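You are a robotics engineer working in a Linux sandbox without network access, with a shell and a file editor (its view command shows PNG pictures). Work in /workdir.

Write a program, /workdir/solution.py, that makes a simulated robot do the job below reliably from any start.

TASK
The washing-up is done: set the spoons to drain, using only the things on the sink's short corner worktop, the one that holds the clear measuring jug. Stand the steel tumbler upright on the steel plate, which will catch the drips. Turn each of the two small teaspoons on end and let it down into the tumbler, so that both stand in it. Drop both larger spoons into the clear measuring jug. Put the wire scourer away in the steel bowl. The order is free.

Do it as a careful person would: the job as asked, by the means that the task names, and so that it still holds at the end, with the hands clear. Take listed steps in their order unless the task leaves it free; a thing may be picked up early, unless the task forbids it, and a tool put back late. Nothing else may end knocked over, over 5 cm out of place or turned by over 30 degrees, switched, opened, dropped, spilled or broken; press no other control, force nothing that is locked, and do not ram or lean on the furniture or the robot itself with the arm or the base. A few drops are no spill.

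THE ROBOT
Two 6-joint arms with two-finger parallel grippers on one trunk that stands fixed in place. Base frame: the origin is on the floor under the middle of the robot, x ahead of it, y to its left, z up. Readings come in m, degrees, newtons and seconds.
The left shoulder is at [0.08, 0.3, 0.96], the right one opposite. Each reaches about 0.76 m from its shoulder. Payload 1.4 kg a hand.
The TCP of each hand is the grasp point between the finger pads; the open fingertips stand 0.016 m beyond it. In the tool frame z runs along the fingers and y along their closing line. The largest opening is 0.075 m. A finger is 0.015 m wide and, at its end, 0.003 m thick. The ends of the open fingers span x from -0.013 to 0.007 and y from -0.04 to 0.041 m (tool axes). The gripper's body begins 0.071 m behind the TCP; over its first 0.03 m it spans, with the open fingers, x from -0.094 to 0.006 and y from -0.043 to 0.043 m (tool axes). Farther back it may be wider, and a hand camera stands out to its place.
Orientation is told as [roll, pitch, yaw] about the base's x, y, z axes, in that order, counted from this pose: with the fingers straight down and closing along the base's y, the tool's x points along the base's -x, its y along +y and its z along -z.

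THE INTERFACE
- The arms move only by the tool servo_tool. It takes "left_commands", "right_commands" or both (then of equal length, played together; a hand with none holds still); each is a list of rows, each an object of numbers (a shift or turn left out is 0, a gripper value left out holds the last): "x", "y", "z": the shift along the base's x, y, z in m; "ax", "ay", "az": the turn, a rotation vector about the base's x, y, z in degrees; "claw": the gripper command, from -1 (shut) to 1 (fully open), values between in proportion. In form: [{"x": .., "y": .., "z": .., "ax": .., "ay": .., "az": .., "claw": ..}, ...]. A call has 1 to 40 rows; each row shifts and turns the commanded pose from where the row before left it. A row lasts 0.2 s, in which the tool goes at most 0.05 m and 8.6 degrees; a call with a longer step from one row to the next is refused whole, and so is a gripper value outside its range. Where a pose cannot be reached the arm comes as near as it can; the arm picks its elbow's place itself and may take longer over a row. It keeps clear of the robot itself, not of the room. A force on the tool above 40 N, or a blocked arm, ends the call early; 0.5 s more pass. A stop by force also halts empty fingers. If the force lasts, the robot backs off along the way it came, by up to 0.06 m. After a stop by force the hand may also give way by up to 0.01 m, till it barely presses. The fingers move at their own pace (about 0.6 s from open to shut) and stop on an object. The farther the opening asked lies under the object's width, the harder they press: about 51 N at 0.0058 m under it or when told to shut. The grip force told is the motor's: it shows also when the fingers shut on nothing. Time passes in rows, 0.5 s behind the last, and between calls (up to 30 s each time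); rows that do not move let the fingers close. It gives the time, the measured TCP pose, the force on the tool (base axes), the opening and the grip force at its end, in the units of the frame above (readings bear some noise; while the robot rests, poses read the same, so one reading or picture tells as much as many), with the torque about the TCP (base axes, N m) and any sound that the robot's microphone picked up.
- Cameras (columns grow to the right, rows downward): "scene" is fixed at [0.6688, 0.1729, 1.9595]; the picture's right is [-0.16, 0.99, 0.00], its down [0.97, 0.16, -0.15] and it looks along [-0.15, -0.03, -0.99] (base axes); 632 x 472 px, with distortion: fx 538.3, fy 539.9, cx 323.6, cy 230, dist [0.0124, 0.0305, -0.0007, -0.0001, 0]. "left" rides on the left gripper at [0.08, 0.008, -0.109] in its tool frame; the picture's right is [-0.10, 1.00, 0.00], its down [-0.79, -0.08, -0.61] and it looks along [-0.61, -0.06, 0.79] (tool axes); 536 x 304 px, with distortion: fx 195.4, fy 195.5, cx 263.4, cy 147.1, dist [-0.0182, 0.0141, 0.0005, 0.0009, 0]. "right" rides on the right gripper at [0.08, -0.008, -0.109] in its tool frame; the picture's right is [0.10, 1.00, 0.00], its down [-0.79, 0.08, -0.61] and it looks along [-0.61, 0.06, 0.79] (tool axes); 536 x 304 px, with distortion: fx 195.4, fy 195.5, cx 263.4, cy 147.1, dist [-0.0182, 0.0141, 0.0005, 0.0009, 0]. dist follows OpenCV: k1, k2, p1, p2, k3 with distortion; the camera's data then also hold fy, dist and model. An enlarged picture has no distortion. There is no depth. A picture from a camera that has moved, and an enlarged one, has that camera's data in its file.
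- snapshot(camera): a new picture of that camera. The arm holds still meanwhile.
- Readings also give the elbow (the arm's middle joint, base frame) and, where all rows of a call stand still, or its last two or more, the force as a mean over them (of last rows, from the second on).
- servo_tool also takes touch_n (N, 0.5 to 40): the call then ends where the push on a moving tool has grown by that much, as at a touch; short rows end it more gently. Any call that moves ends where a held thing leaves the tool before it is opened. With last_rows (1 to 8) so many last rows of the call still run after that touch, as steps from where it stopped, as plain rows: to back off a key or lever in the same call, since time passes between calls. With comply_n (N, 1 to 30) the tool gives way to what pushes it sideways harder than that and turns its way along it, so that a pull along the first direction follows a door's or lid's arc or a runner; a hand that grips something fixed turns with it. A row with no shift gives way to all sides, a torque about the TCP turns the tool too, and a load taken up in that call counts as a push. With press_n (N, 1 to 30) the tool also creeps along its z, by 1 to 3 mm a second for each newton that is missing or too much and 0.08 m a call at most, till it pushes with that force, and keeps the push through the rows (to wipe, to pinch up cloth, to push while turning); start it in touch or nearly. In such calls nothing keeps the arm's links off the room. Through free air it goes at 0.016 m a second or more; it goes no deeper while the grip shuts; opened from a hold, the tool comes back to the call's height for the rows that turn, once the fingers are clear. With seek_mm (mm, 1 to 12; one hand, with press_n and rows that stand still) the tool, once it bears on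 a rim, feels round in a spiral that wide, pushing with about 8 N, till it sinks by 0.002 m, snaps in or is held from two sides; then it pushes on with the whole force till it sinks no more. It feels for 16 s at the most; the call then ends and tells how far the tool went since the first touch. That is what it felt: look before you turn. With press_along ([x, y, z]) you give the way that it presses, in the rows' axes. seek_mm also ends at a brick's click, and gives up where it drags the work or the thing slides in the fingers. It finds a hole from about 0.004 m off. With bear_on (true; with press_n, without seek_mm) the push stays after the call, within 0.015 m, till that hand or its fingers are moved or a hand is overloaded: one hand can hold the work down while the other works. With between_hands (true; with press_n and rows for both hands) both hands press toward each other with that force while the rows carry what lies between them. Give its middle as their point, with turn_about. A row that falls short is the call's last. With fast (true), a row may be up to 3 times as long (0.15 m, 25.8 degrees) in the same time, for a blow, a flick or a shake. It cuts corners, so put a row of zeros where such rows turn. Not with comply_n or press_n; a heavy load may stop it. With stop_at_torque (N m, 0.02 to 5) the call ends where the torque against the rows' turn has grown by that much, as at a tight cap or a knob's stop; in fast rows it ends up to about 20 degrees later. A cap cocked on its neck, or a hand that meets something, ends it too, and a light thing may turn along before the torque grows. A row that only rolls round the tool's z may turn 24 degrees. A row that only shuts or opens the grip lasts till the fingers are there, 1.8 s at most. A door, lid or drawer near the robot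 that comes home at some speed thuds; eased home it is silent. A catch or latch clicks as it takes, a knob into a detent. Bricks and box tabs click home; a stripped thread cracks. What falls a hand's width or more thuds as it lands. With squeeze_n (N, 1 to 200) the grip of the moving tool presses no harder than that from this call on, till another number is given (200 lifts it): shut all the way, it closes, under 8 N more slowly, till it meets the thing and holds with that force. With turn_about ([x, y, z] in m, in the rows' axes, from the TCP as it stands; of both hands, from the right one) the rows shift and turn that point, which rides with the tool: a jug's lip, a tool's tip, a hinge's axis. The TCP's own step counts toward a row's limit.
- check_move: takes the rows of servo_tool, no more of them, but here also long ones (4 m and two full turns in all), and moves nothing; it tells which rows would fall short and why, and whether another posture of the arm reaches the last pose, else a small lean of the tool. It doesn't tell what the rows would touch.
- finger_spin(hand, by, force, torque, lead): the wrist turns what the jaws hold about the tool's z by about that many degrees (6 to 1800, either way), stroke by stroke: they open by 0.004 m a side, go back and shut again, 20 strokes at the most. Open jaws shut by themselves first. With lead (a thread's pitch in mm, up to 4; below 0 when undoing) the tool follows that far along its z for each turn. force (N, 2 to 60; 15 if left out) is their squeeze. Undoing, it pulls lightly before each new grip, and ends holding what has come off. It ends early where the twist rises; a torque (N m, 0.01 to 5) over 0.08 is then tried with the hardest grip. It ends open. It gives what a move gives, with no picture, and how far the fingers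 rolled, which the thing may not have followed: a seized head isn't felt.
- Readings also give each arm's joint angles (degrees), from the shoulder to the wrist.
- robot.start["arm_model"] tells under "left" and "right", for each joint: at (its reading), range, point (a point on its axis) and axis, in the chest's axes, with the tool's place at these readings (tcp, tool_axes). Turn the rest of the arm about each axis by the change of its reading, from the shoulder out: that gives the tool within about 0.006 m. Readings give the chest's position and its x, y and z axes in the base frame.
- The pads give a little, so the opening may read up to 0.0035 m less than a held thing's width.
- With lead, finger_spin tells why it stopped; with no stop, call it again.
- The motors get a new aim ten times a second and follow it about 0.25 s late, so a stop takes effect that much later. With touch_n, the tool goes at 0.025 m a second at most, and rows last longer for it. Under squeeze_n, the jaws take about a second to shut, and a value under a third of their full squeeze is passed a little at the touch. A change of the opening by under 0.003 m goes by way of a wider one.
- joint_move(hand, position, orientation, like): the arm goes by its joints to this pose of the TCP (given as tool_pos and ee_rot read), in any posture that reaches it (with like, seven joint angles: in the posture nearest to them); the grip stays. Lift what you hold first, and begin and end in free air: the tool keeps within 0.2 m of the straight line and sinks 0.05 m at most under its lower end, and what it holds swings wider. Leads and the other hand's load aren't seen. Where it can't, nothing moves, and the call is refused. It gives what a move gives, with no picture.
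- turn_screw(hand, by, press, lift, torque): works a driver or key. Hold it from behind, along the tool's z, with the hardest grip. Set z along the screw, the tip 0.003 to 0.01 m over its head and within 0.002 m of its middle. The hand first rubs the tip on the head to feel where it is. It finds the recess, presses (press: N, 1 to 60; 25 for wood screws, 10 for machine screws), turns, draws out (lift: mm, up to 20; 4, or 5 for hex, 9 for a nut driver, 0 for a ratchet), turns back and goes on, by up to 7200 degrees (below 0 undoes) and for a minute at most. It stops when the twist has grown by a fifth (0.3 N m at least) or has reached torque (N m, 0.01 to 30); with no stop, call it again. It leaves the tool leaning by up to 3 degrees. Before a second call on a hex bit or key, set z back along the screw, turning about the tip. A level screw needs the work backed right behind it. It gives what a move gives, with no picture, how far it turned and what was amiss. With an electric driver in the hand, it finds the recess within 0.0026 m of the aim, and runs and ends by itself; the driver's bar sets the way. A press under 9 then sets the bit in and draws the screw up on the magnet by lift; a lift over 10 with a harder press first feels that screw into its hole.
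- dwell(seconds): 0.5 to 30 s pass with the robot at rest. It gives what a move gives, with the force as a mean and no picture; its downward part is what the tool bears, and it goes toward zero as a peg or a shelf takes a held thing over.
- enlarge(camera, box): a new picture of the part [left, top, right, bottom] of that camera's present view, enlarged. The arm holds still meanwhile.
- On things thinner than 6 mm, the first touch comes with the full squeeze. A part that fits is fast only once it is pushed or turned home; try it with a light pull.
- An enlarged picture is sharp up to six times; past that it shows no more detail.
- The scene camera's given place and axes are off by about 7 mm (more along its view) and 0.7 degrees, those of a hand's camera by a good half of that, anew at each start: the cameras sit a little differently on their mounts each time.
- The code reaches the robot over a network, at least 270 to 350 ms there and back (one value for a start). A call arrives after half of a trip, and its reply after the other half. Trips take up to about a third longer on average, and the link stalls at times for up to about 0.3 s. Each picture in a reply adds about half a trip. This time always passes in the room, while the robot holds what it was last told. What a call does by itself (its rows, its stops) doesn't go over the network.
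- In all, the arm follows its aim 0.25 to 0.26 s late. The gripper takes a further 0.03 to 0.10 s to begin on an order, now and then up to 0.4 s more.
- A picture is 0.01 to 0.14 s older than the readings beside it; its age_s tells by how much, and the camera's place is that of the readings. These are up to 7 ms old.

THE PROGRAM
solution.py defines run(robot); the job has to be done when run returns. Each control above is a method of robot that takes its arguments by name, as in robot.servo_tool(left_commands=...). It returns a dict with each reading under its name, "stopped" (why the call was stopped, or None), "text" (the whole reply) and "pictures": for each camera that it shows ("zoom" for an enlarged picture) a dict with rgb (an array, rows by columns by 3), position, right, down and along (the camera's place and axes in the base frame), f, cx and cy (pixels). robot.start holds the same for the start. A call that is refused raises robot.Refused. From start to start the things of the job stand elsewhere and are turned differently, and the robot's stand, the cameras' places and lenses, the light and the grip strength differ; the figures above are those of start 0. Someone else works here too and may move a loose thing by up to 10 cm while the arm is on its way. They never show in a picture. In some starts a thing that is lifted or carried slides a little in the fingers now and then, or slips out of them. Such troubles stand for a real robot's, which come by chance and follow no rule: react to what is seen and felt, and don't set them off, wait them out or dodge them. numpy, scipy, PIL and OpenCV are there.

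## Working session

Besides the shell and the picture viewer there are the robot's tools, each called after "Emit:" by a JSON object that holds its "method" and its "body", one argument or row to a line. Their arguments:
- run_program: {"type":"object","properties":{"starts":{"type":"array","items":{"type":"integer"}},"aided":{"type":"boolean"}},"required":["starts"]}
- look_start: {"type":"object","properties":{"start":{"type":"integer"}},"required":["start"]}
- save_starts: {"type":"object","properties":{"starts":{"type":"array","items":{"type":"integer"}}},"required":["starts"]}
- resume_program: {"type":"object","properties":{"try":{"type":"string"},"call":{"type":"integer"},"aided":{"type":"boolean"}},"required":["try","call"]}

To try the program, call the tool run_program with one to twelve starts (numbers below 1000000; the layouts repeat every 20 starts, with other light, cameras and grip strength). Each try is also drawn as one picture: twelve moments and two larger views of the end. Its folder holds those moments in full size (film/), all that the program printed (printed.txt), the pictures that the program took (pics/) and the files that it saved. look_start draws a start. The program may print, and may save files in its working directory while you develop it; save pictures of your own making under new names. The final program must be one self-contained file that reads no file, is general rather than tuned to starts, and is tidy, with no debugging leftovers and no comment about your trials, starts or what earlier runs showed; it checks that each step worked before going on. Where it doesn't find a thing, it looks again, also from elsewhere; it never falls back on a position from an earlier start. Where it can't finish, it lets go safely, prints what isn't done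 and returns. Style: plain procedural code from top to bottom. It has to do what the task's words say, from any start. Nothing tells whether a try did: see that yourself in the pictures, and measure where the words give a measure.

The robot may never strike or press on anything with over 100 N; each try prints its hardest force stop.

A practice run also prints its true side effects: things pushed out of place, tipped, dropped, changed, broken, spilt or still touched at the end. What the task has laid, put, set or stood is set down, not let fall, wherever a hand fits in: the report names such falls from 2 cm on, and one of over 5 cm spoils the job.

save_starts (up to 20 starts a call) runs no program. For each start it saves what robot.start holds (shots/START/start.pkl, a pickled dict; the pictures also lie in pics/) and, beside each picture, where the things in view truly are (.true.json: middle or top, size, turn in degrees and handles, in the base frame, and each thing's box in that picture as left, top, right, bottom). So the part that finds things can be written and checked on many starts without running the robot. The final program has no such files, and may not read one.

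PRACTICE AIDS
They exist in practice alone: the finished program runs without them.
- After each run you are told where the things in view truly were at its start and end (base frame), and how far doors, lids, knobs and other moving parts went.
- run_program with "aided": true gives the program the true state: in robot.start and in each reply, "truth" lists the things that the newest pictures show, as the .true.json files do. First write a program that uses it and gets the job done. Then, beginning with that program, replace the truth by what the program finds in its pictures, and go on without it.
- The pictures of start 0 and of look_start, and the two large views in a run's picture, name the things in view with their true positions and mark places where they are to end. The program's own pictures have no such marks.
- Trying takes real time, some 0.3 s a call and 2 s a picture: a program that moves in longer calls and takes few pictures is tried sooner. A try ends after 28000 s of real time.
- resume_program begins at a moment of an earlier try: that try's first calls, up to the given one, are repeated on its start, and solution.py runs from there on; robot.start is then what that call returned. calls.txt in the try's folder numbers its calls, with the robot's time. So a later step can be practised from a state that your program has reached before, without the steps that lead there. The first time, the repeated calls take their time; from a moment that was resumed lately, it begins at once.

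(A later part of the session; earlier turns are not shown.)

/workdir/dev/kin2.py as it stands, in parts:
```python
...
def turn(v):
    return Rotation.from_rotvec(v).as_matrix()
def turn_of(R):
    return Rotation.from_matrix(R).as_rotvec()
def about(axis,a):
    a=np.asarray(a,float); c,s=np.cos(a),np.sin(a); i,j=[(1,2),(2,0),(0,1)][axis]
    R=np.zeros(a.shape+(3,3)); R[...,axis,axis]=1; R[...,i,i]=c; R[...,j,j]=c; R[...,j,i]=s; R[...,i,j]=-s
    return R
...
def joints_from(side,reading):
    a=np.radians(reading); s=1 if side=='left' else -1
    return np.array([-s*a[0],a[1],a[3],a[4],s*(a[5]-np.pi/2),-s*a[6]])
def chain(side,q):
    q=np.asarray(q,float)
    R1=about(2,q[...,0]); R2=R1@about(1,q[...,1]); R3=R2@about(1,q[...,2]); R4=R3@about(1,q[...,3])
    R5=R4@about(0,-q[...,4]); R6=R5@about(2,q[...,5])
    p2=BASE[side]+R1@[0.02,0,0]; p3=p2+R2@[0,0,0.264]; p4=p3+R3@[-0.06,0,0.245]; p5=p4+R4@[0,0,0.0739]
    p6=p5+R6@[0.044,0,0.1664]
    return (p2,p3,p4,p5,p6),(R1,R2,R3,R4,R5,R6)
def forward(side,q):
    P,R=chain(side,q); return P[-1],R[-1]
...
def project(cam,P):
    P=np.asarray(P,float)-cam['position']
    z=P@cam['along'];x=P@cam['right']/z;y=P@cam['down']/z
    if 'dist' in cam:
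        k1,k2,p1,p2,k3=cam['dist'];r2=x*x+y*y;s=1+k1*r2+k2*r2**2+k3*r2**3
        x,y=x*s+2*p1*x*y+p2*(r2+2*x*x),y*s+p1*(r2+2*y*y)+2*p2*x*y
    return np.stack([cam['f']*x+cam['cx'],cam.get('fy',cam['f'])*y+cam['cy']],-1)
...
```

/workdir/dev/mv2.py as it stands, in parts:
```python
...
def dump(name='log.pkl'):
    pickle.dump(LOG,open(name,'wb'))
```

Emit:
{"method": "run_program", "body": {
  "starts": [20,23,27,33],
  "aided": true
}}

```text
start 20: the program ran to its end; ended at 115 s after 65 calls; force stops 0; side effects: none; picture: runs/005_start20/film.png
truly, at the start (base frame, m): steel tumbler middle [0.545, 0.384, 0.866], turned -83.0 degrees; steel dinner plate middle [0.734, 0.397, 0.83], turned -172.0 degrees; teaspoon middle [0.445, 0.408, 0.827], turned 94.0 degrees; tumbler top [0.545, 0.384, 0.824], turned -83.0 degrees; teaspoon middle [0.449, 0.261, 0.827], turned -177.0 degrees; spoon middle [0.45, 0.198, 0.829], turned -8.0 degrees; measuring jug middle [0.691, 0.126, 0.892], turned 176.0 degrees; spoon middle [0.407, 0.055, 0.829], turned 173.0 degrees; steel scourer middle [0.36, -0.06, 0.837], turned -156.0 degrees; used steel bowl middle [0.694, -0.066, 0.845], turned 65.0 degrees; sink unit cupboard door middle [0.374, 0.218, 0.47], turned to 0.0 degrees (shut 0.0, open 94.0)
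truly, at the end (base frame, m): steel tumbler middle [0.545, 0.384, 0.866], turned -83.0 degrees; steel dinner plate middle [0.734, 0.397, 0.83], turned -172.0 degrees; teaspoon middle [0.445, 0.408, 0.827], turned 94.0 degrees; tumbler top [0.545, 0.384, 0.824], turned -83.0 degrees; teaspoon middle [0.449, 0.261, 0.827], turned -177.0 degrees; spoon middle [0.45, 0.198, 0.829], turned -8.0 degrees; measuring jug middle [0.691, 0.126, 0.892], turned 176.0 degrees; spoon middle [0.407, 0.055, 0.829], turned 173.0 degrees; steel scourer middle [0.36, -0.06, 0.837], turned -156.0 degrees; used steel bowl middle [0.694, -0.066, 0.845], turned 65.0 degrees; plug middle [0.869, -0.191, 0.836], turned -90.0 degrees; tap spout middle [0.797, -0.41, 1.092], turned to 0.0 degrees (shut 0.0, open 60.0)
truly, parts that move: sink unit cupboard door turns from 0 (shut) to 94 (open) degrees: 0 at the start, 0 to 0 on the way, 0 at the end; tap spout turns from 0 (shut) to 60 (open) degrees: 0 at the start, 0 to 0 on the way, 0 at the end
9] w 0.0751 0.2 None t 41.5
p10 err [ 0.6 -0.1 -7.5] dq [ 0.1  0.8 -0.3  0.4 -0.1 -0.6] q [-30.  41.  48.  47.   4.  86.] F [-8.0, 4.6, -5.3] w 0.0751 0.0 None t 48.0
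p11 err [-3.5 -1.6  3.9] dq [-0.2 -1.   0.9  0.   0.1  0.2] q [ -5.  44.  47.  29.  -4. -87.] F [-15.4, 0.1, -5.1] w 0.0751 0.0 None t 54.6
p12 err [  1.8  -0.1 -11.4] dq [ 0.   1.1 -0.3  0.4  0.2 -0.6] q [-25.  45.  56.  10.   5.  88.] F [0.6, -1.3, -1.3] w 0.0751 0.0 None t 61.0
p13 err [-2.4 -3.2  7.6] dq [-0.4 -0.6  0.1 -0.1  0.4  0.3] q [-16.  46.  63. -10.  -4. -99.] F [-6.5, 0.6, -0.2] w 0.0751 0.2 None t 67.5
p14 err [ 2.7 -3.1 -5.5] dq [-0.3  0.9  0.1 -0.8  0.3 -0.4] q [-13.   6. 104.  10.  -6. -87.] F [-1.0, -1.4, -1.5] w 0.0751 0.1 None t 70.3
p15 err [-0.8  0.8  1. ] dq [ 0.3 -0.8  0.9 -0.8 -0.5 -0.2] q [-20.  19.  79.  57.  -0.  -0.] F [-3.6, 2.0, -2.4] w 0.0751 0.1 None t 74.3
p16 err [ 1.3 -2.6  3.1] dq [-0.3 -0.3 -0.4 -0.2 -0.1  0.2] q [-17.  21.  81.  72.  -0. -26.] F [-0.6, -1.1, 0.0] w 0.0751 0.0 None t 76.6
p17 err [ 0.2  0.5 -0.9] dq [ 0.3  0.5 -0.4  0.4 -0.3 -0.3] q [-39.  10.  95.  70.   0.  26.] F [0.4, -0.3, 0.2] w 0.0751 0.0 None t 79.8
t0 err [-2.3  1.8 -0.6] dq [ 0.2 -0.4  0.5  0.1 -0.5 -0.3] q [-42.  20.  89.  68.  26.  75.] F [-1.8, 3.6, -1.1] w 0.0751 0.0 None t 82.7
t1 err [-1.5 -0.  -0.4] dq [-0.3 -0.3  0.3 -0.   0.5  0.2] q [ -8.  20.  89.  68. -26. -75.] F [-4.8, -0.4, -0.9] w 0.0751 0.0 None t 89.1
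t2 err [-1.4  0.  -0.4] dq [ 0.1 -0.3  0.5 -0.3 -0.3 -0.4] q [-18.  20.  83.  68. -16.   4.] F [-3.4, 1.7, -0.8] w 0.0751 0.0 None t 92.9
park err [ 2.1 -2.4  2. ] dq [ 0.5  0.4 -0.7 -0.1 -0.3 -0.1] q [-68. -14. 104.  74.  -0.  -0.] F [2.0, -2.1, 1.2] w 0.0751 0.1 None t 96.2
r0 err [-1.9 -0.2  0.7] dq [-0.  -0.1 -0.   0.4  0.   0.2] q [25. 18. 81. 72. -0.  0.] F [2.4, -0.2, 1.0] w 0.0749 0.1 None t 99.2
r1 err [-2.1 -2.   1.6] dq [-0.2 -0.7  0.7  0.   0.2  0.2] q [35. 29. 67. 69.  0.  0.] F [-4.8, -4.4, -2.7] w 0.0749 0.0 None t 101.1
r2 err [ 0.6 -0.3 -3.6] dq [-0.2  0.7 -0.4  0.3  0.2  0.5] q [ 40.  25.  75.  66.  -1. -54.] F [4.9, 3.8, 1.7] w 0.0749 0.1 None t 104.1
r3 err [-1.8  0.1  1.5] dq [ 0.2 -0.7  0.7 -0.4 -0.2 -0.3] q [26. 29. 66. 65.  1. 36.] F [2.9, 1.4, 2.7] w 0.0749 0.2 None t 108.3
r4 err [ 0.6 -0.7  5. ] dq [-0.2 -0.3 -0.4  0.1  0.2  0.4] q [30. 50. 27. 68.  0.  0.] F [0.5, 0.7, -0.3] w 0.0749 0.0 None t 110.8
r5 err [ -0.    1.6 -10.1] dq [ 0.2  1.1 -0.8  1.1 -0.4 -0.2] q [20. 41. 54. 37.  3. 86.] F [-2.6, -0.7, -1.7] w 0.0749 0.0 None t 114.6

start 23: the program ran to its end; ended at 118 s after 65 calls; force stops 0; side effects: none; picture: runs/005_start23/film.png
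truly, at the start (base frame, m): steel tumbler middle [0.415, 0.553, 0.866], turned -120.0 degrees; steel dinner plate middle [0.783, 0.495, 0.83], turned -146.0 degrees; teaspoon middle [0.468, 0.394, 0.827], turned 166.0 degrees; tumbler top [0.415, 0.553, 0.824], turned -120.0 degrees; teaspoon middle [0.45, 0.33, 0.827], turned 0.0 degrees; spoon middle [0.435, 0.273, 0.829], turned 179.0 degrees; measuring jug middle [0.773, 0.188, 0.892], turned 67.0 degrees; spoon middle [0.392, 0.176, 0.829], turned 158.0 degrees; steel scourer middle [0.415, 0.027, 0.837], turned 45.0 degrees; used steel bowl middle [0.589, 0.036, 0.845], turned -171.0 degrees; sink unit cupboard door middle [0.374, 0.318, 0.47], turned to 0.0 degrees (shut 0.0, open 94.0); tap spout middle [0.797, -0.31, 1.092], turned to 0.0 degrees (shut 0.0, open 60.0)
truly, at the end (base frame, m): steel tumbler middle [0.415, 0.553, 0.866], turned -120.0 degrees; steel dinner plate middle [0.783, 0.495, 0.83], turned -146.0 degrees; teaspoon middle [0.468, 0.394, 0.827], turned 166.0 degrees; teaspoon middle [0.45, 0.33, 0.827], turned 0.0 degrees; spoon middle [0.435, 0.273, 0.829], turned 179.0 degrees; measuring jug middle [0.773, 0.188, 0.892], turned 67.0 degrees; spoon middle [0.392, 0.176, 0.829], turned 158.0 degrees; steel scourer middle [0.415, 0.027, 0.837], turned 45.0 degrees; used steel bowl middle [0.589, 0.036, 0.845], turned -171.0 degrees; tap spout middle [0.797, -0.31, 1.092], turned to 0.0 degrees (shut 0.0, open 60.0); plug middle [0.869, -0.171, 0.836], turned -90.0 degrees
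truly, parts that move: sink unit cupboard door turns from 0 (shut) to 94 (open) degrees: 0 at the start, 0 to 0 on the way, 0 at the end; tap spout turns from 0 (shut) to 60 (open) degrees: 0 at the start, 0 to 0 on the way, 0 at the end
-2.0, 4.0] w 0.0747 0.0 None t 42.9
p10 err [ 0.9  0.5 -4.7] dq [ 0.1  0.4  0.1 -0.1 -0.2 -0.2] q [-30.  40.  49.  47.   3.  86.] F [8.6, -4.9, 4.2] w 0.0747 0.0 None t 49.5
p11 err [-3.4 -1.6  0.5] dq [-0.3 -0.8  0.9  0.3  0.2  0.3] q [ -5.  44.  47.  29.  -4. -87.] F [-14.4, 1.1, -4.7] w 0.0747 0.0 None t 56.1
p12 err [ 1.4  1.  -4. ] dq [ 0.2  0.4  0.1  0.  -0.2 -0.1] q [-25.  45.  57.   9.   4.  88.] F [7.2, -4.2, 3.1] w 0.0747 0.0 None t 62.5
p13 err [-1.8 -1.4 10.1] dq [-0.2 -0.7 -0.4  0.5  0.3  0.1] q [-16.  46.  62.  -9.  -4. -99.] F [4.8, -0.8, 3.9] w 0.0747 0.1 None t 69.0
p14 err [ 2.7 -2.9 -0.9] dq [-0.3  0.6 -0.2 -0.7  0.3 -0.4] q [-13.   6. 104.  11.  -6. -87.] F [6.3, -1.5, 3.2] w 0.0747 0.0 None t 71.7
p15 err [-0.6  0.1  0. ] dq [ 0.1 -0.7  0.9 -0.9 -0.3 -0.3] q [-20.  19.  79.  57.  -0.  -0.] F [-4.8, 2.1, -2.4] w 0.0747 0.0 None t 75.8
p16 err [ 2.1 -1.6  2.7] dq [-0.3 -0.2 -0.4 -0.3  0.2  0.1] q [-17.  21.  81.  72.  -0. -26.] F [-3.8, 0.8, -1.4] w 0.0747 0.1 None t 78.2
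p17 err [ 1.2 -0.1 -2.5] dq [ 0.2  0.9 -0.5  0.2 -0.1 -0. ] q [-39.  11.  95.  70.   0.  26.] F [4.3, -3.4, 1.6] w 0.0747 0.0 None t 81.5
t0 err [-2.6  2.1 -0.9] dq [ 0.1 -0.5  0.8 -0.1 -0.3 -0.3] q [-42.  20.  89.  68.  26.  75.] F [-5.2, 5.8, -1.9] w 0.0747 0.0 None t 84.4
t1 err [-1.5 -0.1 -2.1] dq [-0.4 -0.1  0.3 -0.1  0.8  0.2] q [ -8.  20.  89.  68. -26. -75.] F [-4.6, -1.0, -2.0] w 0.0747 0.1 None t 90.9
t2 err [-2.5  0.9 -2.8] dq [ 0.2 -0.1  0.9 -0.3 -0.3 -0.4] q [-18.  21.  83.  68. -16.   4.] F [0.0, 0.4, -1.0] w 0.0747 0.0 None t 94.8
park err [ 1.1 -1.8 -1.1] dq [ 0.2  0.1  0.2 -0.6 -0.2  0.2] q [-68. -14. 105.  74.  -0.   0.] F [2.9, -2.6, 4.6] w 0.0747 0.1 None t 98.2
r0 err [-3.4 -1.7  1.4] dq [-0.1 -0.8  0.7  0.2  0.1 -0. ] q [25. 17. 82. 72.  0.  0.] F [-4.3, -3.3, -3.3] w 0.0752 0.1 None t 101.2
r1 err [-3.3 -1.8  2. ] dq [ 0.  -1.1  1.3 -0.3  0.2  0.2] q [35. 29. 68. 69.  0.  0.] F [-7.1, -5.6, -3.9] w 0.0752 0.1 None t 103.1
r2 err [ 0.1  0.1 -4.6] dq [-0.2  0.7 -0.2  0.1  0.3  0.4] q [ 40.  25.  75.  65.  -1. -54.] F [2.4, 1.9, -0.2] w 0.0752 0.0 None t 106.2
r3 err [-1.6  0.6  2.3] dq [ 0.2 -0.4  0.1  0.1 -0.1 -0.3] q [26. 29. 65. 65.  1. 36.] F [-7.6, -3.6, -3.6] w 0.0752 0.1 None t 110.7
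r4 err [0.3 0.1 4.8] dq [ 0.   0.1 -1.2  0.5 -0.   0.4] q [30. 50. 26. 68. -0.  0.] F [-8.8, -5.2, -3.9] w 0.0752 0.0 None t 113.3
r5 err [ 0.6  1.3 -8.5] dq [ 0.2  1.  -0.5  0.6 -0.4 -0.4] q [20. 41. 54. 36.  3. 86.] F [12.2, 5.5, 3.1] w 0.0752 0.1 None t 117.2

start 27: the program ran to its end; ended at 123 s after 65 calls; force stops 0; side effects: none; picture: runs/005_start27/film.png
truly, at the start (base frame, m): steel tumbler middle [0.346, 0.47, 0.866], turned 42.0 degrees; steel dinner plate middle [0.626, 0.425, 0.83], turned -2.0 degrees; teaspoon middle [0.346, 0.373, 0.827], turned -4.0 degrees; tumbler top [0.346, 0.47, 0.824], turned 42.0 degrees; teaspoon middle [0.4, 0.28, 0.827], turned 0.0 degrees; spoon middle [0.428, 0.23, 0.829], turned 0.0 degrees; measuring jug middle [0.797, 0.186, 0.892], turned 16.0 degrees; spoon middle [0.352, 0.119, 0.829], turned 36.0 degrees; steel scourer middle [0.397, -0.01, 0.837], turned 5.0 degrees; used steel bowl middle [0.629, 0.0, 0.845], turned -104.0 degrees
truly, at the end (base frame, m): steel tumbler middle [0.346, 0.47, 0.866], turned 42.0 degrees; steel dinner plate middle [0.626, 0.425, 0.83], turned -2.0 degrees; teaspoon middle [0.346, 0.373, 0.827], turned -4.0 degrees; teaspoon middle [0.4, 0.28, 0.827], turned 0.0 degrees; spoon middle [0.428, 0.23, 0.829], turned 0.0 degrees; measuring jug middle [0.797, 0.186, 0.892], turned 16.0 degrees; spoon middle [0.352, 0.119, 0.829], turned 36.0 degrees; steel scourer middle [0.397, -0.01, 0.837], turned 5.0 degrees; used steel bowl middle [0.629, 0.0, 0.845], turned -104.0 degrees; plug middle [0.819, -0.143, 0.836], turned -90.0 degrees; tap spout middle [0.747, -0.36, 1.092], turned to 0.0 degrees (shut 0.0, open 60.0)
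truly, parts that move: tap spout turns from 0 (shut) to 60 (open) degrees: 0 at the start, 0 to 0 on the way, 0 at the end
] F [11.9, -1.8, 5.3] w 0.075 0.2 None t 45.6
p10 err [ 0.5  0.2 -0.9] dq [ 0.   0.5 -0.8  0.6 -0.1 -0.5] q [-30.  40.  48.  47.   4.  86.] F [3.2, -1.7, 1.6] w 0.075 0.1 None t 52.2
p11 err [-2.2 -3.   0.8] dq [-0.4 -0.7  0.9 -0.3  0.4  0.3] q [ -6.  45.  47.  29.  -4. -87.] F [-10.6, 1.0, -4.8] w 0.075 0.0 None t 59.0
p12 err [  2.1   0.1 -11.3] dq [ 0.1  1.  -0.   0.1 -0.2 -0.5] q [-25.  45.  56.   9.   4.  88.] F [-2.3, 1.8, -1.6] w 0.075 0.1 None t 65.5
p13 err [-1.6 -1.6  8.3] dq [-0.1 -0.5 -0.3  0.   0.1  0.2] q [-16.  46.  62. -10.  -4. -99.] F [5.1, -1.5, 2.4] w 0.075 0.1 None t 72.2
p14 err [ 2.7 -3.6 -0.6] dq [-0.4  0.6 -0.2 -0.8  0.4 -0.5] q [-13.   6. 104.  10.  -6. -87.] F [-0.3, 0.7, -1.2] w 0.075 0.1 None t 75.1
p15 err [-0.3  0.6  1.1] dq [ 0.2 -0.8  0.9 -0.9 -0.4 -0.5] q [-20.  19.  79.  57.  -0.  -0.] F [-3.7, 1.2, -1.7] w 0.075 0.0 None t 79.5
p16 err [ 2.  -1.6  3.8] dq [-0.2 -0.6 -0.1 -0.5 -0.   0.4] q [-17.  21.  81.  72.  -0. -26.] F [3.2, -0.8, 3.4] w 0.075 0.0 None t 82.0
p17 err [-0.  -0.8 -2.5] dq [ 0.1  0.7 -0.3  0.1 -0.3 -0.3] q [-39.  11.  95.  70.   0.  26.] F [3.7, -3.1, 1.9] w 0.075 0.2 None t 85.4
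t0 err [-2.4  1.9 -0.6] dq [ 0.2 -0.2  0.3  0.3 -0.4 -0.6] q [-42.  20.  89.  68.  26.  75.] F [-2.3, 3.6, -1.9] w 0.075 0.0 None t 88.4
t1 err [-0.9 -0.1 -1.4] dq [-0.3 -0.1  0.4 -0.3  0.6  0.3] q [ -8.  20.  89.  68. -26. -75.] F [0.2, -0.6, -0.2] w 0.075 0.2 None t 95.0
t2 err [-1.   0.7 -0.1] dq [ 0.2 -0.2  0.4 -0.1 -0.3 -0.5] q [-18.  21.  83.  68. -16.   4.] F [0.3, 0.5, 0.4] w 0.075 0.1 None t 99.2
park err [ 2.  -1.3  1. ] dq [ 0.6  0.3 -0.3 -0.1 -0.5  0.5] q [-67. -14. 104.  74.  -0.   0.] F [2.4, -2.0, 3.1] w 0.075 0.2 None t 102.7
r0 err [-3.  -2.6 -0.3] dq [-0.3 -0.7  1.1 -0.1  0.3 -0.3] q [25. 17. 82. 71.  0. -0.] F [-5.9, -3.1, -2.9] w 0.075 0.0 None t 105.9
r1 err [-1.9 -2.1  1.7] dq [-0.1 -0.5  0.5  0.2  0.2 -0.1] q [35. 29. 67. 69.  0. -0.] F [-7.8, -5.3, -4.0] w 0.075 0.1 None t 107.9
r2 err [ 0.8  0.3 -4.2] dq [-0.2  0.7 -0.2  0.   0.2  0.1] q [ 40.  25.  75.  65.  -1. -55.] F [6.4, 5.3, 1.8] w 0.075 0.0 None t 111.2
r3 err [-2.1 -1.7  1.7] dq [ 0.1 -0.7  0.5  0.1 -0.4 -0.3] q [26. 29. 66. 65.  1. 36.] F [-8.5, -3.8, -3.6] w 0.075 0.0 None t 115.6
r4 err [-0.  -0.6  1.9] dq [-0.1 -0.8  1.1 -0.6 -0.   0.3] q [30. 49. 28. 67. -0.  0.] F [-7.2, -5.0, -4.3] w 0.075 0.1 None t 118.5
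r5 err [  0.8   1.8 -10.5] dq [ 0.2  1.4 -1.   1.1 -0.3 -0.2] q [20. 41. 53. 37.  4. 86.] F [0.5, 1.3, -1.7] w 0.075 0.0 None t 122.6

start 33: the program ran to its end; ended at 122 s after 65 calls; force stops 0; side effects: none; picture: runs/005_start33/film.png
truly, at the start (base frame, m): steel tumbler middle [0.478, 0.547, 0.866], turned -46.0 degrees; steel dinner plate middle [0.657, 0.544, 0.83], turned 88.0 degrees; teaspoon middle [0.325, 0.565, 0.827], turned -163.0 degrees; tumbler top [0.478, 0.547, 0.824], turned -46.0 degrees; teaspoon middle [0.376, 0.376, 0.827], turned -13.0 degrees; spoon middle [0.501, 0.296, 0.829], turned 170.0 degrees; measuring jug middle [0.781, 0.28, 0.892], turned -34.0 degrees; spoon middle [0.361, 0.164, 0.829], turned 165.0 degrees; steel scourer middle [0.418, 0.04, 0.837], turned -94.0 degrees; used steel bowl middle [0.566, 0.15, 0.845], turned -63.0 degrees
truly, at the end (base frame, m): steel tumbler middle [0.478, 0.547, 0.866], turned -46.0 degrees; steel dinner plate middle [0.657, 0.544, 0.83], turned 88.0 degrees; teaspoon middle [0.325, 0.565, 0.827], turned -163.0 degrees; tumbler top [0.478, 0.547, 0.824], turned -46.0 degrees; teaspoon middle [0.376, 0.376, 0.827], turned -13.0 degrees; spoon middle [0.501, 0.296, 0.829], turned 170.0 degrees; measuring jug middle [0.781, 0.28, 0.892], turned -34.0 degrees; spoon middle [0.361, 0.164, 0.829], turned 165.0 degrees; steel scourer middle [0.418, 0.04, 0.837], turned -94.0 degrees; used steel bowl middle [0.566, 0.15, 0.845], turned -63.0 degrees; tap spout middle [0.747, -0.26, 1.092], turned to 0.0 degrees (shut 0.0, open 60.0); plug middle [0.819, -0.144, 0.836], turned -90.0 degrees; tap lever middle [0.825, -0.32, 0.892], turned to 0.0 degrees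 (shut 0.0, open 40.0)
truly, parts that move: tap spout turns from 0 (shut) to 60 (open) degrees: 0 at the start, 0 to 0 on the way, 0 at the end; tap lever turns from 0 (shut) to 40 (open) degrees: 0 at the start, 0 to 0 on the way, 0 at the end
6, -2.0, 3.1] w 0.0751 0.0 None t 45.1
p10 err [ 0.3  0.2 -5.8] dq [ 0.   0.4  0.2 -0.  -0.1 -0.4] q [-30.  40.  49.  47.   4.  86.] F [-1.1, 0.3, -0.8] w 0.0751 0.1 None t 51.7
p11 err [-2.1 -1.1  3.8] dq [-0.1 -0.7  0.5  0.1  0.1  0.1] q [ -5.  45.  46.  29.  -4. -88.] F [-15.1, 0.4, -5.0] w 0.0751 0.0 None t 58.5
p12 err [  2.6   0.3 -11.4] dq [ 0.2  1.1 -0.1  0.  -0.4 -0.4] q [-25.  45.  56.   9.   4.  88.] F [6.8, -3.0, 2.0] w 0.0751 0.1 None t 64.9
p13 err [-1.4 -1.1  9.4] dq [-0.2 -0.6 -0.3  0.2  0.4  0.1] q [-16.  46.  62.  -9.  -4. -99.] F [-5.4, 0.0, -0.9] w 0.0751 0.0 None t 71.5
p14 err [ 4.  -0.5 -0.8] dq [-0.   0.7 -0.4 -0.6  0.3 -0.2] q [-13.   6. 103.  11.  -6. -87.] F [7.2, -3.1, 1.5] w 0.0751 0.2 None t 74.3
p15 err [0.4 0.6 1.1] dq [ 0.2 -0.4  0.4 -0.5 -0.2 -0.1] q [-20.  19.  79.  57.  -0.  -0.] F [-3.4, 2.2, -2.7] w 0.0751 0.0 None t 78.5
p16 err [ 2.  -2.2  3.8] dq [-0.3 -0.5 -0.3 -0.4  0.1 -0.1] q [-17.  21.  81.  72.  -0. -27.] F [2.5, -1.8, 2.5] w 0.0751 0.1 None t 81.0
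p17 err [ 0.8 -0.8 -2.7] dq [ 0.2  0.8 -0.4  0.  -0.2 -0.5] q [-39.  11.  95.  70.   0.  26.] F [0.7, 0.3, -0.5] w 0.0751 0.0 None t 84.5
t0 err [-1.8  1.2  0.5] dq [ 0.2 -0.5  0.4 -0.  -0.5 -0.5] q [-42.  20.  89.  68.  26.  75.] F [-5.3, 6.2, -1.9] w 0.0751 0.1 None t 87.7
t1 err [-0.8  1.  -1.1] dq [-0.1 -0.2  0.3 -0.2  0.7  0.1] q [ -8.  20.  89.  68. -26. -76.] F [-4.5, 0.6, -0.6] w 0.0751 0.1 None t 94.3
t2 err [-0.4  1.1  0.3] dq [ 0.3 -0.3  0.3 -0.2 -0.4 -0.2] q [-18.  20.  83.  68. -16.   4.] F [0.3, 1.3, 1.6] w 0.0751 0.1 None t 98.4
park err [ 1.7 -2.3 -1.1] dq [ 0.4  0.2  0.2 -0.8 -0.2  0. ] q [-68. -14. 105.  74.  -0.  -0.] F [3.1, -2.8, 3.2] w 0.0751 0.0 None t 101.8
r0 err [-2.2 -0.   0.6] dq [ 0.1 -0.3  0.3  0.2  0.1  0.3] q [25. 17. 81. 72.  0.  0.] F [-6.5, -3.6, -3.8] w 0.075 0.1 None t 104.9
r1 err [-1.6 -1.8  1.7] dq [-0.1 -0.5  0.4  0.2  0.   0.1] q [35. 29. 67. 69. -0.  0.] F [-8.5, -6.9, -3.8] w 0.075 0.1 None t 106.9
r2 err [ 1.8 -0.3 -3.8] dq [-0.4  0.9 -0.6  0.2  0.3  0.2] q [ 40.  25.  75.  66.  -1. -54.] F [2.6, 2.0, -0.4] w 0.075 0.1 None t 110.1
r3 err [-1.6 -0.8  1.2] dq [ 0.1 -0.7  0.7 -0.2 -0.2 -0.3] q [26. 29. 66. 65.  1. 36.] F [-9.4, -4.2, -4.2] w 0.075 0.1 None t 114.5
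r4 err [ 0.5 -2.6  3.5] dq [-0.3 -1.5  2.1 -1.2  0.1  0.2] q [30. 49. 29. 67.  0.  0.] F [-9.6, -5.6, -4.9] w 0.075 0.1 None t 117.2
r5 err [-0.2  2.6 -8.8] dq [ 0.3  1.  -0.7  0.8 -0.4 -0.2] q [20. 41. 54. 37.  3. 86.] F [11.9, 4.1, 3.6] w 0.075 0.1 None t 121.2
```

```bash
cd /workdir; cat > dev/loc.py <<'EOF'
from kin2 import *
from scipy.optimize import least_squares
TOP=0.82
RES=0.001; X0,Y0,NX,NY=0.18,-0.25,800,950
def grid(i0,i1,j0,j1,z=TOP):
    gx,gy=np.meshgrid(X0+RES*np.arange(i0,i1),Y0+RES*np.arange(j0,j1),indexing='ij')
    return np.dstack([gx,gy,np.full(gx.shape,z)])
def sample(cam,im,G,mask=None):
    with np.errstate(all='ignore'):
        uv=np.clip(np.nan_to_num(project(cam,G)),-10,3000).astype(np.float32)
    m=np.ones(im.shape[:2],np.uint8) if mask is None else mask
    m=m.copy();m[:2]=m[-2:]=0;m[:,:2]=m[:,-2:]=0
    ok=(cv2.remap(m,uv[...,0],uv[...,1],cv2.INTER_NEAREST)>0)&((G-cam['position'])@cam['along']>0.03)
    return cv2.remap(im,uv[...,0],uv[...,1],cv2.INTER_CUBIC),ok
def blur(a,s): return cv2.GaussianBlur(a,(0,0),s)
def speckle(im,ok):
    l=np.log(np.clip(im,0,None)+10)
    c=np.abs(blur(l,1.5)-blur(l,5))
    ok=cv2.erode((ok&(c<0.2)&(im<150)).astype(np.uint8),np.ones((7,7))).astype(np.float32)
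    d=(blur(l,1.0)-blur(l*ok,4)/(blur(ok,4)+1e-3))*ok
    d/=np.sqrt(blur(d*d,8)/(blur(ok,8)+1e-3)+1e-5)
    return np.clip(d,-2.5,2.5),ok>0
def gray(cam): return cam['rgb'].astype(np.float32).mean(2)
def build_map(tiles):
    M=np.zeros((NX,NY),np.float32);OK=np.zeros((NX,NY),bool);G=grid(0,NX,0,NY)
    for t in tiles:
        h,ok=speckle(*sample(t,gray(t),G)); M[ok&~OK]=h[ok&~OK];OK|=ok
    return M,OK
def hand_mask(side):
    m=np.ones((304,536),np.uint8)
    P=np.array([[195,112],[215,112],[222,235],[305,225],[312,105],[330,105],[460,235],[420,304],[130,304],[92,230]])
    if side=='right': P[:,0]=527-P[:,0]
    cv2.fillPoly(m,[P],0);return m
def moved(cam,R,t,about):
    c=dict(cam);c['position']=about+t+R@(cam['position']-about)
    for k in('right','down','along'): c[k]=R@cam[k]
    return c
def localize(cam0,side,M,OK,stages=((30,18),(8,16),(3,14)),verbose=False):
    g=gray(cam0);mask=hand_mask(side);x=np.zeros(6);c0=cam0['position']
    mk=lambda x:moved(cam0,turn(x[3:]),x[:3],c0)
    ci,cj=int((c0[0]-X0)/RES),int((c0[1]-Y0)/RES)
    i0,i1,j0,j1=max(ci-330,0),min(ci+330,NX),max(cj-330,0),min(cj+330,NY)
    G=grid(i0,i1,j0,j1);Mw=M[i0:i1,j0:j1];OKw=OK[i0:i1,j0:j1];info=[]
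    for rad,ps in stages:
        cam=mk(x);H,ok=speckle(*sample(cam,g,G,mask))
        v=G-cam['position'];dist=np.linalg.norm(v,axis=2)
        foot=dist*dist/(-v[...,2])/cam['f']
        cover=cv2.blur((ok&OKw&(foot<0.0035)).astype(np.float32),(2*ps+1,2*ps+1))
        A=[];B=[];m0=ps+rad
        for i,j in np.argwhere(cover[m0:-m0-1:12,m0:-m0-1:12]>0.55)*12+m0:
            m=cv2.matchTemplate(Mw[i-m0:i+m0+1,j-m0:j+m0+1],H[i-ps:i+ps+1,j-ps:j+ps+1],cv2.TM_CCORR)/(2*ps+1)**2
            _,v,_,(b,a)=cv2.minMaxLoc(m)
            if v>0.15 and 0<a<2*rad and 0<b<2*rad:
                da=0.5*(m[a-1,b]-m[a+1,b])/(m[a-1,b]-2*v+m[a+1,b]);db=0.5*(m[a,b-1]-m[a,b+1])/(m[a,b-1]-2*v+m[a,b+1])
                A.append(G[i,j]);B.append(G[i,j]+[(a+da-rad)*RES,(b+db-rad)*RES,0])
        if len(A)<12: return None,info
        A=np.array(A);B=np.array(B);keep=np.ones(len(A),bool)
        if rad>10:
            Af,keep=cv2.estimateAffine2D(A[:,:2]*1000,B[:,:2]*1000,ransacReprojThreshold=3,maxIters=3000);keep=keep.ravel()>0
        uv=project(cam,A)
        sol=least_squares(lambda x:np.r_[(project(mk(x),B[keep])-uv[keep]).ravel(),0.1*x[:3]/0.02,0.1*x[3:]/0.08],x,loss='cauchy',f_scale=1.0,x_scale=[.01]*3+[.05]*3);x=sol.x
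        e=np.linalg.norm(project(mk(x),B)-uv,axis=1);inl=e<1.5
        info.append((len(A),int(inl.sum()),round(float(np.median(e)),2)))
        if inl.sum()<max(12,0.3*len(A)): return None,info
    return (mk(x),B[inl],uv[inl]),info
EOF
cat > dev/t_cal.py <<'EOF'
import sys; sys.path.insert(0,'dev')
from loc import *
import pickle,glob,time
out={}
for f in sorted(glob.glob('runs/005_*/log.pkl')):
    L=pickle.load(open(f,'rb'))
    M,OK=build_map([r['pictures']['zoom'] for t,r in L if t=='tile'])
    res=[]
    for t,r in L:
        if t!='cal':continue
        side=list(r['pictures'])[0];cam0=r['pictures'][side];q=joints_from(side,r['state'][side+'_joint angles']);p,R=forward(side,q)
        ax=about(2,q[0])@[0,1,0];t0=time.time()
        for sag in (4,7,1):
            got,info=localize(moved(cam0,turn(ax*np.radians(sag)),np.array([0,0,-0.002*sag]),p),side,M,OK)
            if got: break
        if got:
            cam=got[0];dR=np.array([cam[k] for k in('right','down','along')]).T@np.linalg.inv(np.array([cam0[k] for k in('right','down','along')]).T)
            p1=cam['position']+dR@(p-cam0['position']);Z=about(2,-q[0])
            res.append((side,q,cam0,got,r['state']))
            if 'start20' in f or 'start27' in f: print(side[0],np.round(np.degrees(q)),sag,info[0],info[-1],np.round((p1-p)*1000,1),np.round(np.degrees(Z@turn_of(dR)),1))
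        else: print(side[0],np.round(np.degrees(q)),'FAIL',info)
    out[f]=res;print(f,len(res),time.time()-t0)
pickle.dump(out,open('dev/cal.pkl','wb'))
EOF
python3 dev/t_cal.py
```

```text
l [-30.   6.  97.  67.  -0.   1.] 4 (269, 253, 0.15) (356, 356, 0.09) [4.2 9.1 8. ] [0.6 6.6 0.1]
l [-17.   8.  96.  66.   1.  53.] 4 (329, 321, 0.11) (391, 391, 0.09) [6.2 5.1 6.7] [0.2 6.6 0.2]
l [-0. 29. 69. 76.  0.  0.] 4 (396, 396, 0.16) (530, 530, 0.11) [-1.4 -8.7 10.1] [0.2 6.5 0.1]
l [-14.  24.  77.  70.  -1. -64.] 4 (442, 436, 0.11) (504, 504, 0.13) [ 0.5 -5.9  4. ] [0.6 6.7 0.4]
l [-40.  29.  67.  69.  -0.  -0.] 4 (296, 289, 0.09) (407, 406, 0.08) [ 8.3 16.8  4.2] [0.7 6.8 0.5]
l [-37.  20.  83.  62.   1.  84.] 4 (335, 335, 0.09) (406, 405, 0.09) [17.1 12.2  1.5] [0.4 6.9 0.1]
l [-15.   2. 103.  46.   0.   0.] 4 (294, 283, 0.11) (378, 378, 0.11) [-3.   1.7 -6.1] [0.4 6.7 0.3]
l [ -6.  19.  82.  49.  -2. -36.] 4 (305, 286, 0.12) (381, 381, 0.1) [-4.8 -9.  -7.3] [0.5 6.7 0.4]
l [-25.  44.  28.  72.  -0.  -0.] FAIL [(96, 9, 12.8)]
l [-10.  41.  45.  56.  -3. -86.] 4 (273, 233, 0.12) (332, 330, 0.14) [ -1.2 -11.5 -17.5] [0.6 7.1 0.6]
l [-30.  41.  48.  47.   4.  86.] 4 (279, 226, 0.11) (337, 336, 0.1) [ 13.2  13.8 -15.3] [0.3 7.1 0.7]
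l [ -5.  44.  47.  29.  -4. -87.] 4 (221, 122, 0.38) (262, 259, 0.18) [  4.5 -14.3 -27.5] [0.3 7.2 0.8]
l [-25.  45.  56.  10.   5.  88.] 4 (263, 107, 12.67) (273, 271, 0.23) [ 16.9   9.8 -27.6] [-0.   7.3  0.8]
l [-16.  46.  63. -10.  -4. -99.] 4 (151, 111, 0.47) (178, 173, 0.09) [ 16.7 -13.4 -31.2] [0.1 7.7 1.1]
l [-13.   6. 104.  10.  -6. -87.] 4 (242, 235, 0.16) (269, 269, 0.12) [  7.9 -10.8 -25.1] [0.4 7.1 0.8]
l [-20.  19.  79.  57.  -0.  -0.] 4 (397, 388, 0.1) (483, 482, 0.09) [-1.1  6.9 -2.5] [0.4 6.7 0.6]
l [-17.  21.  81.  72.  -0. -26.] 4 (466, 464, 0.21) (552, 552, 0.12) [ 0.4 -2.1  9.6] [0.5 6.4 0.1]
l [-39.  10.  95.  70.   0.  26.] 4 (162, 160, 0.17) (267, 267, 0.13) [13.5 14.9 11.1] [0.6 6.8 0.4]
l [-42.  20.  89.  68.  26.  75.] 4 (386, 371, 0.15) (477, 477, 0.1) [20.2  7.1 11.5] [0.5 6.8 0.4]
l [ -8.  20.  89.  68. -26. -75.] 4 (409, 379, 0.12) (433, 430, 0.09) [ 8.6 -8.2  8.7] [0.6 6.6 0.1]
l [-18.  20.  83.  68. -16.   4.] 4 (327, 324, 0.13) (416, 416, 0.09) [3.6 7.7 7. ] [0.6 6.5 0.5]
r [25. 18. 81. 72. -0.  0.] 4 (203, 156, 0.19) (246, 246, 0.07) [ 10.1 -11.2  -3.2] [-0.4  0.4  2.9]
r [35. 29. 67. 69.  0.  0.] 4 (290, 250, 0.18) (347, 346, 0.1) [ 11.  -10.7  -4.1] [-0.8  0.6  2.9]
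r [ 40.  25.  75.  66.  -1. -54.] 4 (320, 291, 0.19) (364, 364, 0.09) [ 9.5 -8.4 -4.9] [-0.5  0.7  2.9]
r [26. 29. 66. 65.  1. 36.] 4 (316, 288, 0.18) (359, 359, 0.05) [  8.7 -10.7  -3.9] [-1.3  0.7  3.1]
r [30. 50. 27. 68.  0.  0.] 4 (156, 121, 0.21) (164, 164, 0.07) [ 11.4 -10.9  -3.1] [-1.8  0.6  2.6]
r [20. 41. 54. 37.  3. 86.] 4 (126, 110, 0.21) (142, 139, 0.1) [  8.8 -10.7  -7.2] [-2.5  1.   2.5]
runs/005_start20/log.pkl 26 0.6025147438049316
runs/005_start23/log.pkl 27 0.5856192111968994
l [-30.   6.  97.  67.   0.   0.] 4 (293, 205, 0.27) (351, 351, 0.11) [17.9  0.  -3.7] [ 0.5  2.8 -3.4]
l [-17.   8.  95.  66.   1.  53.] 4 (291, 284, 0.2) (361, 361, 0.14) [15.6 -5.6 -4. ] [ 0.3  2.8 -3.4]
l [-0. 29. 69. 76.  0.  0.] 4 (366, 281, 0.31) (499, 499, 0.2) [18.4 -6.1 -2.1] [-0.3  2.5 -3.6]
l [-14.  24.  76.  70.  -1. -64.] 4 (326, 279, 0.27) (459, 459, 0.19) [15.3  1.3 -5.8] [ 0.4  2.1 -3.3]
l [-40.  29.  67.  69.  -0.  -0.] 4 (324, 269, 0.16) (426, 426, 0.08) [17.6  2.7 -5.4] [ 0.8  2.9 -3.2]
l [-37.  20.  83.  62.   2.  83.] 4 (312, 308, 0.18) (357, 357, 0.12) [12.9 -1.6 -7.9] [ 0.8  3.2 -3.5]
l [-15.   2. 103.  46.   0.   0.] 4 (295, 245, 0.19) (362, 362, 0.11) [16.5 -3.3 -6.1] [ 1.3  2.8 -3.4]
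l [ -6.  19.  81.  49.  -2. -36.] 4 (252, 199, 0.19) (348, 348, 0.12) [15.9 -4.2 -7. ] [ 1.3  2.2 -3.4]
l [-25.  44.  29.  72.  -0.  -0.] 4 (70, 59, 0.19) (74, 74, 0.11) [14.9  0.6 -8. ] [ 1.3  2.8 -3.2]
l [-10.  40.  46.  55.  -3. -86.] 4 (361, 310, 0.14) (446, 446, 0.08) [ 13.9  -4.4 -12. ] [ 2.   2.2 -3.1]
l [-30.  40.  48.  47.   4.  86.] 4 (332, 331, 0.12) (378, 378, 0.08) [ 14.7  -4.1 -12.4] [ 2.2  3.3 -2.6]
l [ -6.  45.  47.  29.  -4. -87.] 4 (131, 90, 0.19) (177, 174, 0.07) [ 17.6  -6.7 -14.6] [ 2.7  2.2 -2.3]
l [-25.  45.  56.   9.   4.  88.] 4 (248, 237, 0.12) (268, 267, 0.07) [ 19.   -7.1 -15.6] [ 2.9  3.5 -1.7]
l [-16.  46.  62. -10.  -4. -99.] 4 (160, 117, 0.14) (245, 243, 0.06) [ 22.3  -6.9 -16.1] [ 3.   2.6 -1.5]
l [-13.   6. 104.  10.  -6. -87.] 4 (247, 176, 0.15) (341, 341, 0.1) [ 17.8  -4.2 -15.9] [ 2.8  2.1 -2.3]
l [-20.  19.  79.  57.  -0.  -0.] 4 (357, 298, 0.14) (409, 409, 0.1) [16.5 -1.3 -5.4] [ 1.   2.8 -3.2]
l [-17.  21.  81.  72.  -0. -26.] 4 (375, 266, 0.29) (526, 526, 0.22) [17.  -0.9 -3. ] [ 0.1  2.4 -3.6]
l [-39.  11.  95.  70.   0.  26.] 4 (231, 221, 0.14) (301, 301, 0.11) [17.8  1.4 -3.8] [ 0.2  3.  -3.1]
l [-42.  20.  89.  68.  26.  75.] 4 (383, 377, 0.17) (437, 437, 0.14) [16.7  0.6 -6.2] [ 0.2  4.1 -2.7]
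l [ -8.  20.  89.  68. -26. -75.] 4 (302, 263, 0.23) (349, 349, 0.16) [15.2 -2.  -5.6] [ 0.2  0.8 -3.1]
l [-18.  21.  83.  68. -16.   4.] 4 (350, 251, 0.25) (410, 410, 0.1) [17.3 -1.1 -2.8] [ 0.4  2.  -3. ]
r [25. 17. 82. 71.  0. -0.] 4 (209, 113, 0.39) (226, 223, 0.12) [ 9.5 -5.2 -1. ] [-2.6 -0.8 -0.1]
r [35. 29. 67. 69.  0. -0.] 4 (275, 97, 14.2) (284, 282, 0.18) [10.  -4.6 -1.6] [-2.8 -0.8 -0.5]
r [ 40.  25.  75.  65.  -1. -55.] 4 (183, 81, 11.71) (294, 292, 0.12) [14.4 -6.6  0.9] [-2.9 -0.5 -0.4]
r [26. 29. 66. 65.  1. 36.] 4 (213, 70, 14.52) (239, 238, 0.12) [ 7.9 -1.2 -1.7] [-2.7 -0.7 -0.3]
r [30. 49. 28. 67. -0.  0.] 1 (127, 117, 0.08) (145, 145, 0.1) [ 9.  -4.  -1.7] [-2.5 -0.7 -1.3]
r [20. 41. 53. 37.  4. 86.] 1 (119, 79, 0.22) (107, 105, 0.14) [ 6.8  3.6 -1.1] [-2.4 -1.  -1.2]
runs/005_start27/log.pkl 27 0.8332228660583496
runs/005_start33/log.pkl 27 0.4656238555908203
```

```bash
cd /workdir; cat > dev/t_fit.py <<'EOF'
import sys; sys.path.insert(0,'dev')
from loc import *
import pickle
out=pickle.load(open('dev/cal.pkl','rb'))
def camR(c): 
    U,_,V=np.linalg.svd(np.array([c[k] for k in('right','down','along')]).T);return U@V
def torque(side,q):
    (p2,p3,p4,p5,p6),Rs=chain(side,q)
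    com=[(p2+p3)/2,(p3+p4)/2,p5,p5+Rs[5]@[0,0,0.07]];m=[1.4,1.0,0.5,0.7]
    axes=[Rs[0][:,2],Rs[1][:,1],Rs[2][:,1],Rs[3][:,1],-Rs[4][:,0],Rs[5][:,2]];pts=[p2,p2,p3,p4,p5,p5];first=[0,0,1,2,3,3]
    return np.array([sum(axes[i]@np.cross(com[k]-pts[i],[0,0,-9.81*m[k]]) for k in range(first[i],4)) for i in range(6)])
names=['off']*6+['camt']*3+['camr']*3+['mapt']*3+['mapr']*3+['scale']+['comp']*4+['bl']*6
sig=np.r_[[0.06]*6,[0.01]*3,[0.02]*3,[0.015]*3,[0.012]*3,0.01,[0.01]*4,[0.005]*6]
for f,res in out.items():
  res=[r for r in res if r[0]=='left' and len(r[3][1])>150]
  D=[]
  for k,(side,q,c0,got,st) in enumerate(res):
      p,R=forward(side,q);dq=q-res[k-1][1] if k else 0*q
      D.append((q,R.T@(c0['position']-p),R.T@camR(c0),got[0]['position'],camR(got[0]),torque(side,q),np.sign(dq)))
  for use in (['off','camt','camr','mapt','mapr','scale'],['off','camt','camr','mapt','mapr','scale','comp'],['off','camt','camr','mapt','mapr','scale','comp','bl']):
    idx=np.array([n in use for n in names])
    def resid(y):
        x=np.zeros(len(names));x[idx]=y*sig[idx];E=[]
        for q,ct,cR,pm,Rm,tau,sg in D:
            qq=q+x[:6]+x[23:29]*sg;qq[1:5]+=x[19:23]*tau[1:5]
            p,R=forward('left',qq);pc=p+R@(ct+x[6:9]);Rc=R@turn(x[9:12])@cR
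            o=np.array([0.5,0.2,0.82]);W=turn(x[15:18]);pc=o+x[12:15]+(1+x[18])*W@(pc-o);Rc=W@Rc
            E.append(np.r_[(pc-pm)/0.001,turn_of(Rc@Rm.T)/0.004])
        return np.r_[np.ravel(E),y]
    s=least_squares(resid,np.zeros(idx.sum()));x=np.zeros(len(names));x[idx]=s.x*sig[idx]
    E=s.fun[:6*len(D)].reshape(-1,6)
    print(f[5:16],use[-1],'rms mm',np.round(E[:,:3].std(0),2),'deg',np.round(np.degrees(E[:,3:].std(0)*.004),2))
    print('   off',np.round(np.degrees(x[:6]),1),'camt',np.round(x[6:9]*1e3,1),'camr',np.round(np.degrees(x[9:12]),1),'mapt',np.round(x[12:15]*1e3,1),np.round(np.degrees(x[15:18]),1),round(x[18],3),'comp',np.round(np.degrees(x[19:23]),2),'bl',np.round(np.degrees(x[23:]),2))
EOF
python3 dev/t_fit.py
```

```text
005_start20 scale rms mm [0.7  1.02 0.95] deg [0.11 0.22 0.17]
   off [ 0.1  1.  -1.7  8.1  0.7  0.1] camt [  9.6   1.8 -11.4] camr [ 0.  -0.3 -0.1] mapt [ 33.1 -12.7  -4.7] [-0.3 -0.4  0.1] -0.008 comp [0. 0. 0. 0.] bl [0. 0. 0. 0. 0. 0.]
005_start20 comp rms mm [0.62 1.02 0.99] deg [0.1  0.1  0.15]
   off [ 0.1  0.7 -1.6  7.9  0.7  0.1] camt [  9.5   1.8 -10.7] camr [ 0.1 -0.2 -0.1] mapt [ 32.9 -12.4  -4.8] [-0.2 -0.3  0.1] -0.008 comp [0.02 0.01 0.48 0.04] bl [0. 0. 0. 0. 0. 0.]
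005_start20 bl rms mm [0.56 0.73 0.95] deg [0.08 0.1  0.08]
   off [ 0.1  0.6 -1.6  8.1  0.7  0.1] camt [  9.    1.8 -11.1] camr [ 0.1 -0.3 -0.1] mapt [ 33.6 -12.5  -6.6] [-0.3 -0.3  0.1] -0.005 comp [ 0.03 -0.03  0.46 -0.  ] bl [-0.12 -0.08 -0.03 -0.03  0.03 -0.05]
005_start23 scale rms mm [1.09 1.02 0.7 ] deg [0.12 0.21 0.15]
   off [ 0.6  0.4 -1.1  0.7  0.3 -3.6] camt [0.7 1.8 0.5] camr [-0.4  0.1 -0.4] mapt [ 1.5 -4.6 -3.3] [ 0.1 -0.1  0.1] -0.001 comp [0. 0. 0. 0.] bl [0. 0. 0. 0. 0. 0.]
005_start23 comp rms mm [0.97 1.08 0.65] deg [0.15 0.15 0.14]
   off [ 0.6 -0.2 -1.   0.7  0.3 -3.6] camt [0.6 1.8 1.2] camr [-0.3  0.2 -0.4] mapt [ 1.8 -4.6 -3.7] [ 0.1 -0.1  0.1] -0.001 comp [ 0.04  0.    0.26 -0.  ] bl [0. 0. 0. 0. 0. 0.]
005_start23 bl rms mm [0.83 0.89 0.63] deg [0.13 0.15 0.1 ]
   off [ 0.6  0.1 -1.2  0.9  0.4 -3.6] camt [0.2 1.6 1. ] camr [-0.3  0.1 -0.5] mapt [ 2.7 -4.6 -3.6] [ 0.1 -0.3  0.1] 0.001 comp [ 0.03  0.    0.23 -0.03] bl [-0.12  0.    0.    0.03 -0.   -0.08]
005_start27 scale rms mm [0.69 0.9  0.74] deg [0.13 0.16 0.18]
   off [-0.5  0.  -0.1  2.9 -0.2  2.5] camt [-2.3 -0.1  0.4] camr [0.3 0.  0.3] mapt [26.2 -1.2 -2.5] [ 0.4 -0.3 -0.1] -0.006 comp [0. 0. 0. 0.] bl [0. 0. 0. 0. 0. 0.]
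005_start27 comp rms mm [0.62 0.88 0.74] deg [0.14 0.09 0.16]
   off [-0.5 -0.1 -0.6  2.8 -0.2  2.5] camt [-2.3 -0.1  1.3] camr [0.3 0.1 0.3] mapt [25.9 -1.  -1.9] [ 0.4 -0.2 -0.1] -0.006 comp [0.01 0.11 0.27 0.33] bl [0. 0. 0. 0. 0. 0.]
005_start27 bl rms mm [0.56 0.65 0.67] deg [0.12 0.1  0.06]
   off [-0.5 -0.  -0.5  2.9 -0.2  2.5] camt [-2.7 -0.2  0.9] camr [0.3 0.  0.3] mapt [26.7 -1.  -2.3] [ 0.3 -0.4 -0.1] -0.004 comp [0.02 0.05 0.26 0.32] bl [-0.11 -0.05 -0.01  0.01  0.02 -0.08]
005_start33 scale rms mm [0.56 0.79 0.69] deg [0.1  0.19 0.15]
   off [-0.3  1.3 -0.4  4.   0.2  0.2] camt [ 5.8  0.6 -6.5] camr [-0.1 -0.2  0. ] mapt [19.  -4.9  2.4] [ 0.3 -1.1 -0. ] -0.003 comp [0. 0. 0. 0.] bl [0. 0. 0. 0. 0. 0.]
005_start33 comp rms mm [0.4  0.81 0.6 ] deg [0.1  0.05 0.13]
   off [-0.3  0.6 -0.6  4.1  0.2  0.2] camt [ 5.6  0.6 -5.5] camr [-0.1 -0.1  0. ] mapt [19.6 -5.   1.7] [ 0.3 -1.1 -0. ] -0.004 comp [0.05 0.07 0.28 0.07] bl [0. 0. 0. 0. 0. 0.]
005_start33 bl rms mm [0.28 0.53 0.55] deg [0.09 0.05 0.06]
   off [-0.3  0.6 -0.7  4.4  0.3  0.2] camt [ 5.   0.6 -5.7] camr [-0.1 -0.2  0. ] mapt [19.9 -4.9 -0.2] [ 0.3 -1.1 -0. ] -0.001 comp [ 0.05  0.05  0.25 -0.01] bl [-0.11 -0.04 -0.01  0.01  0.07 -0.03]
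```

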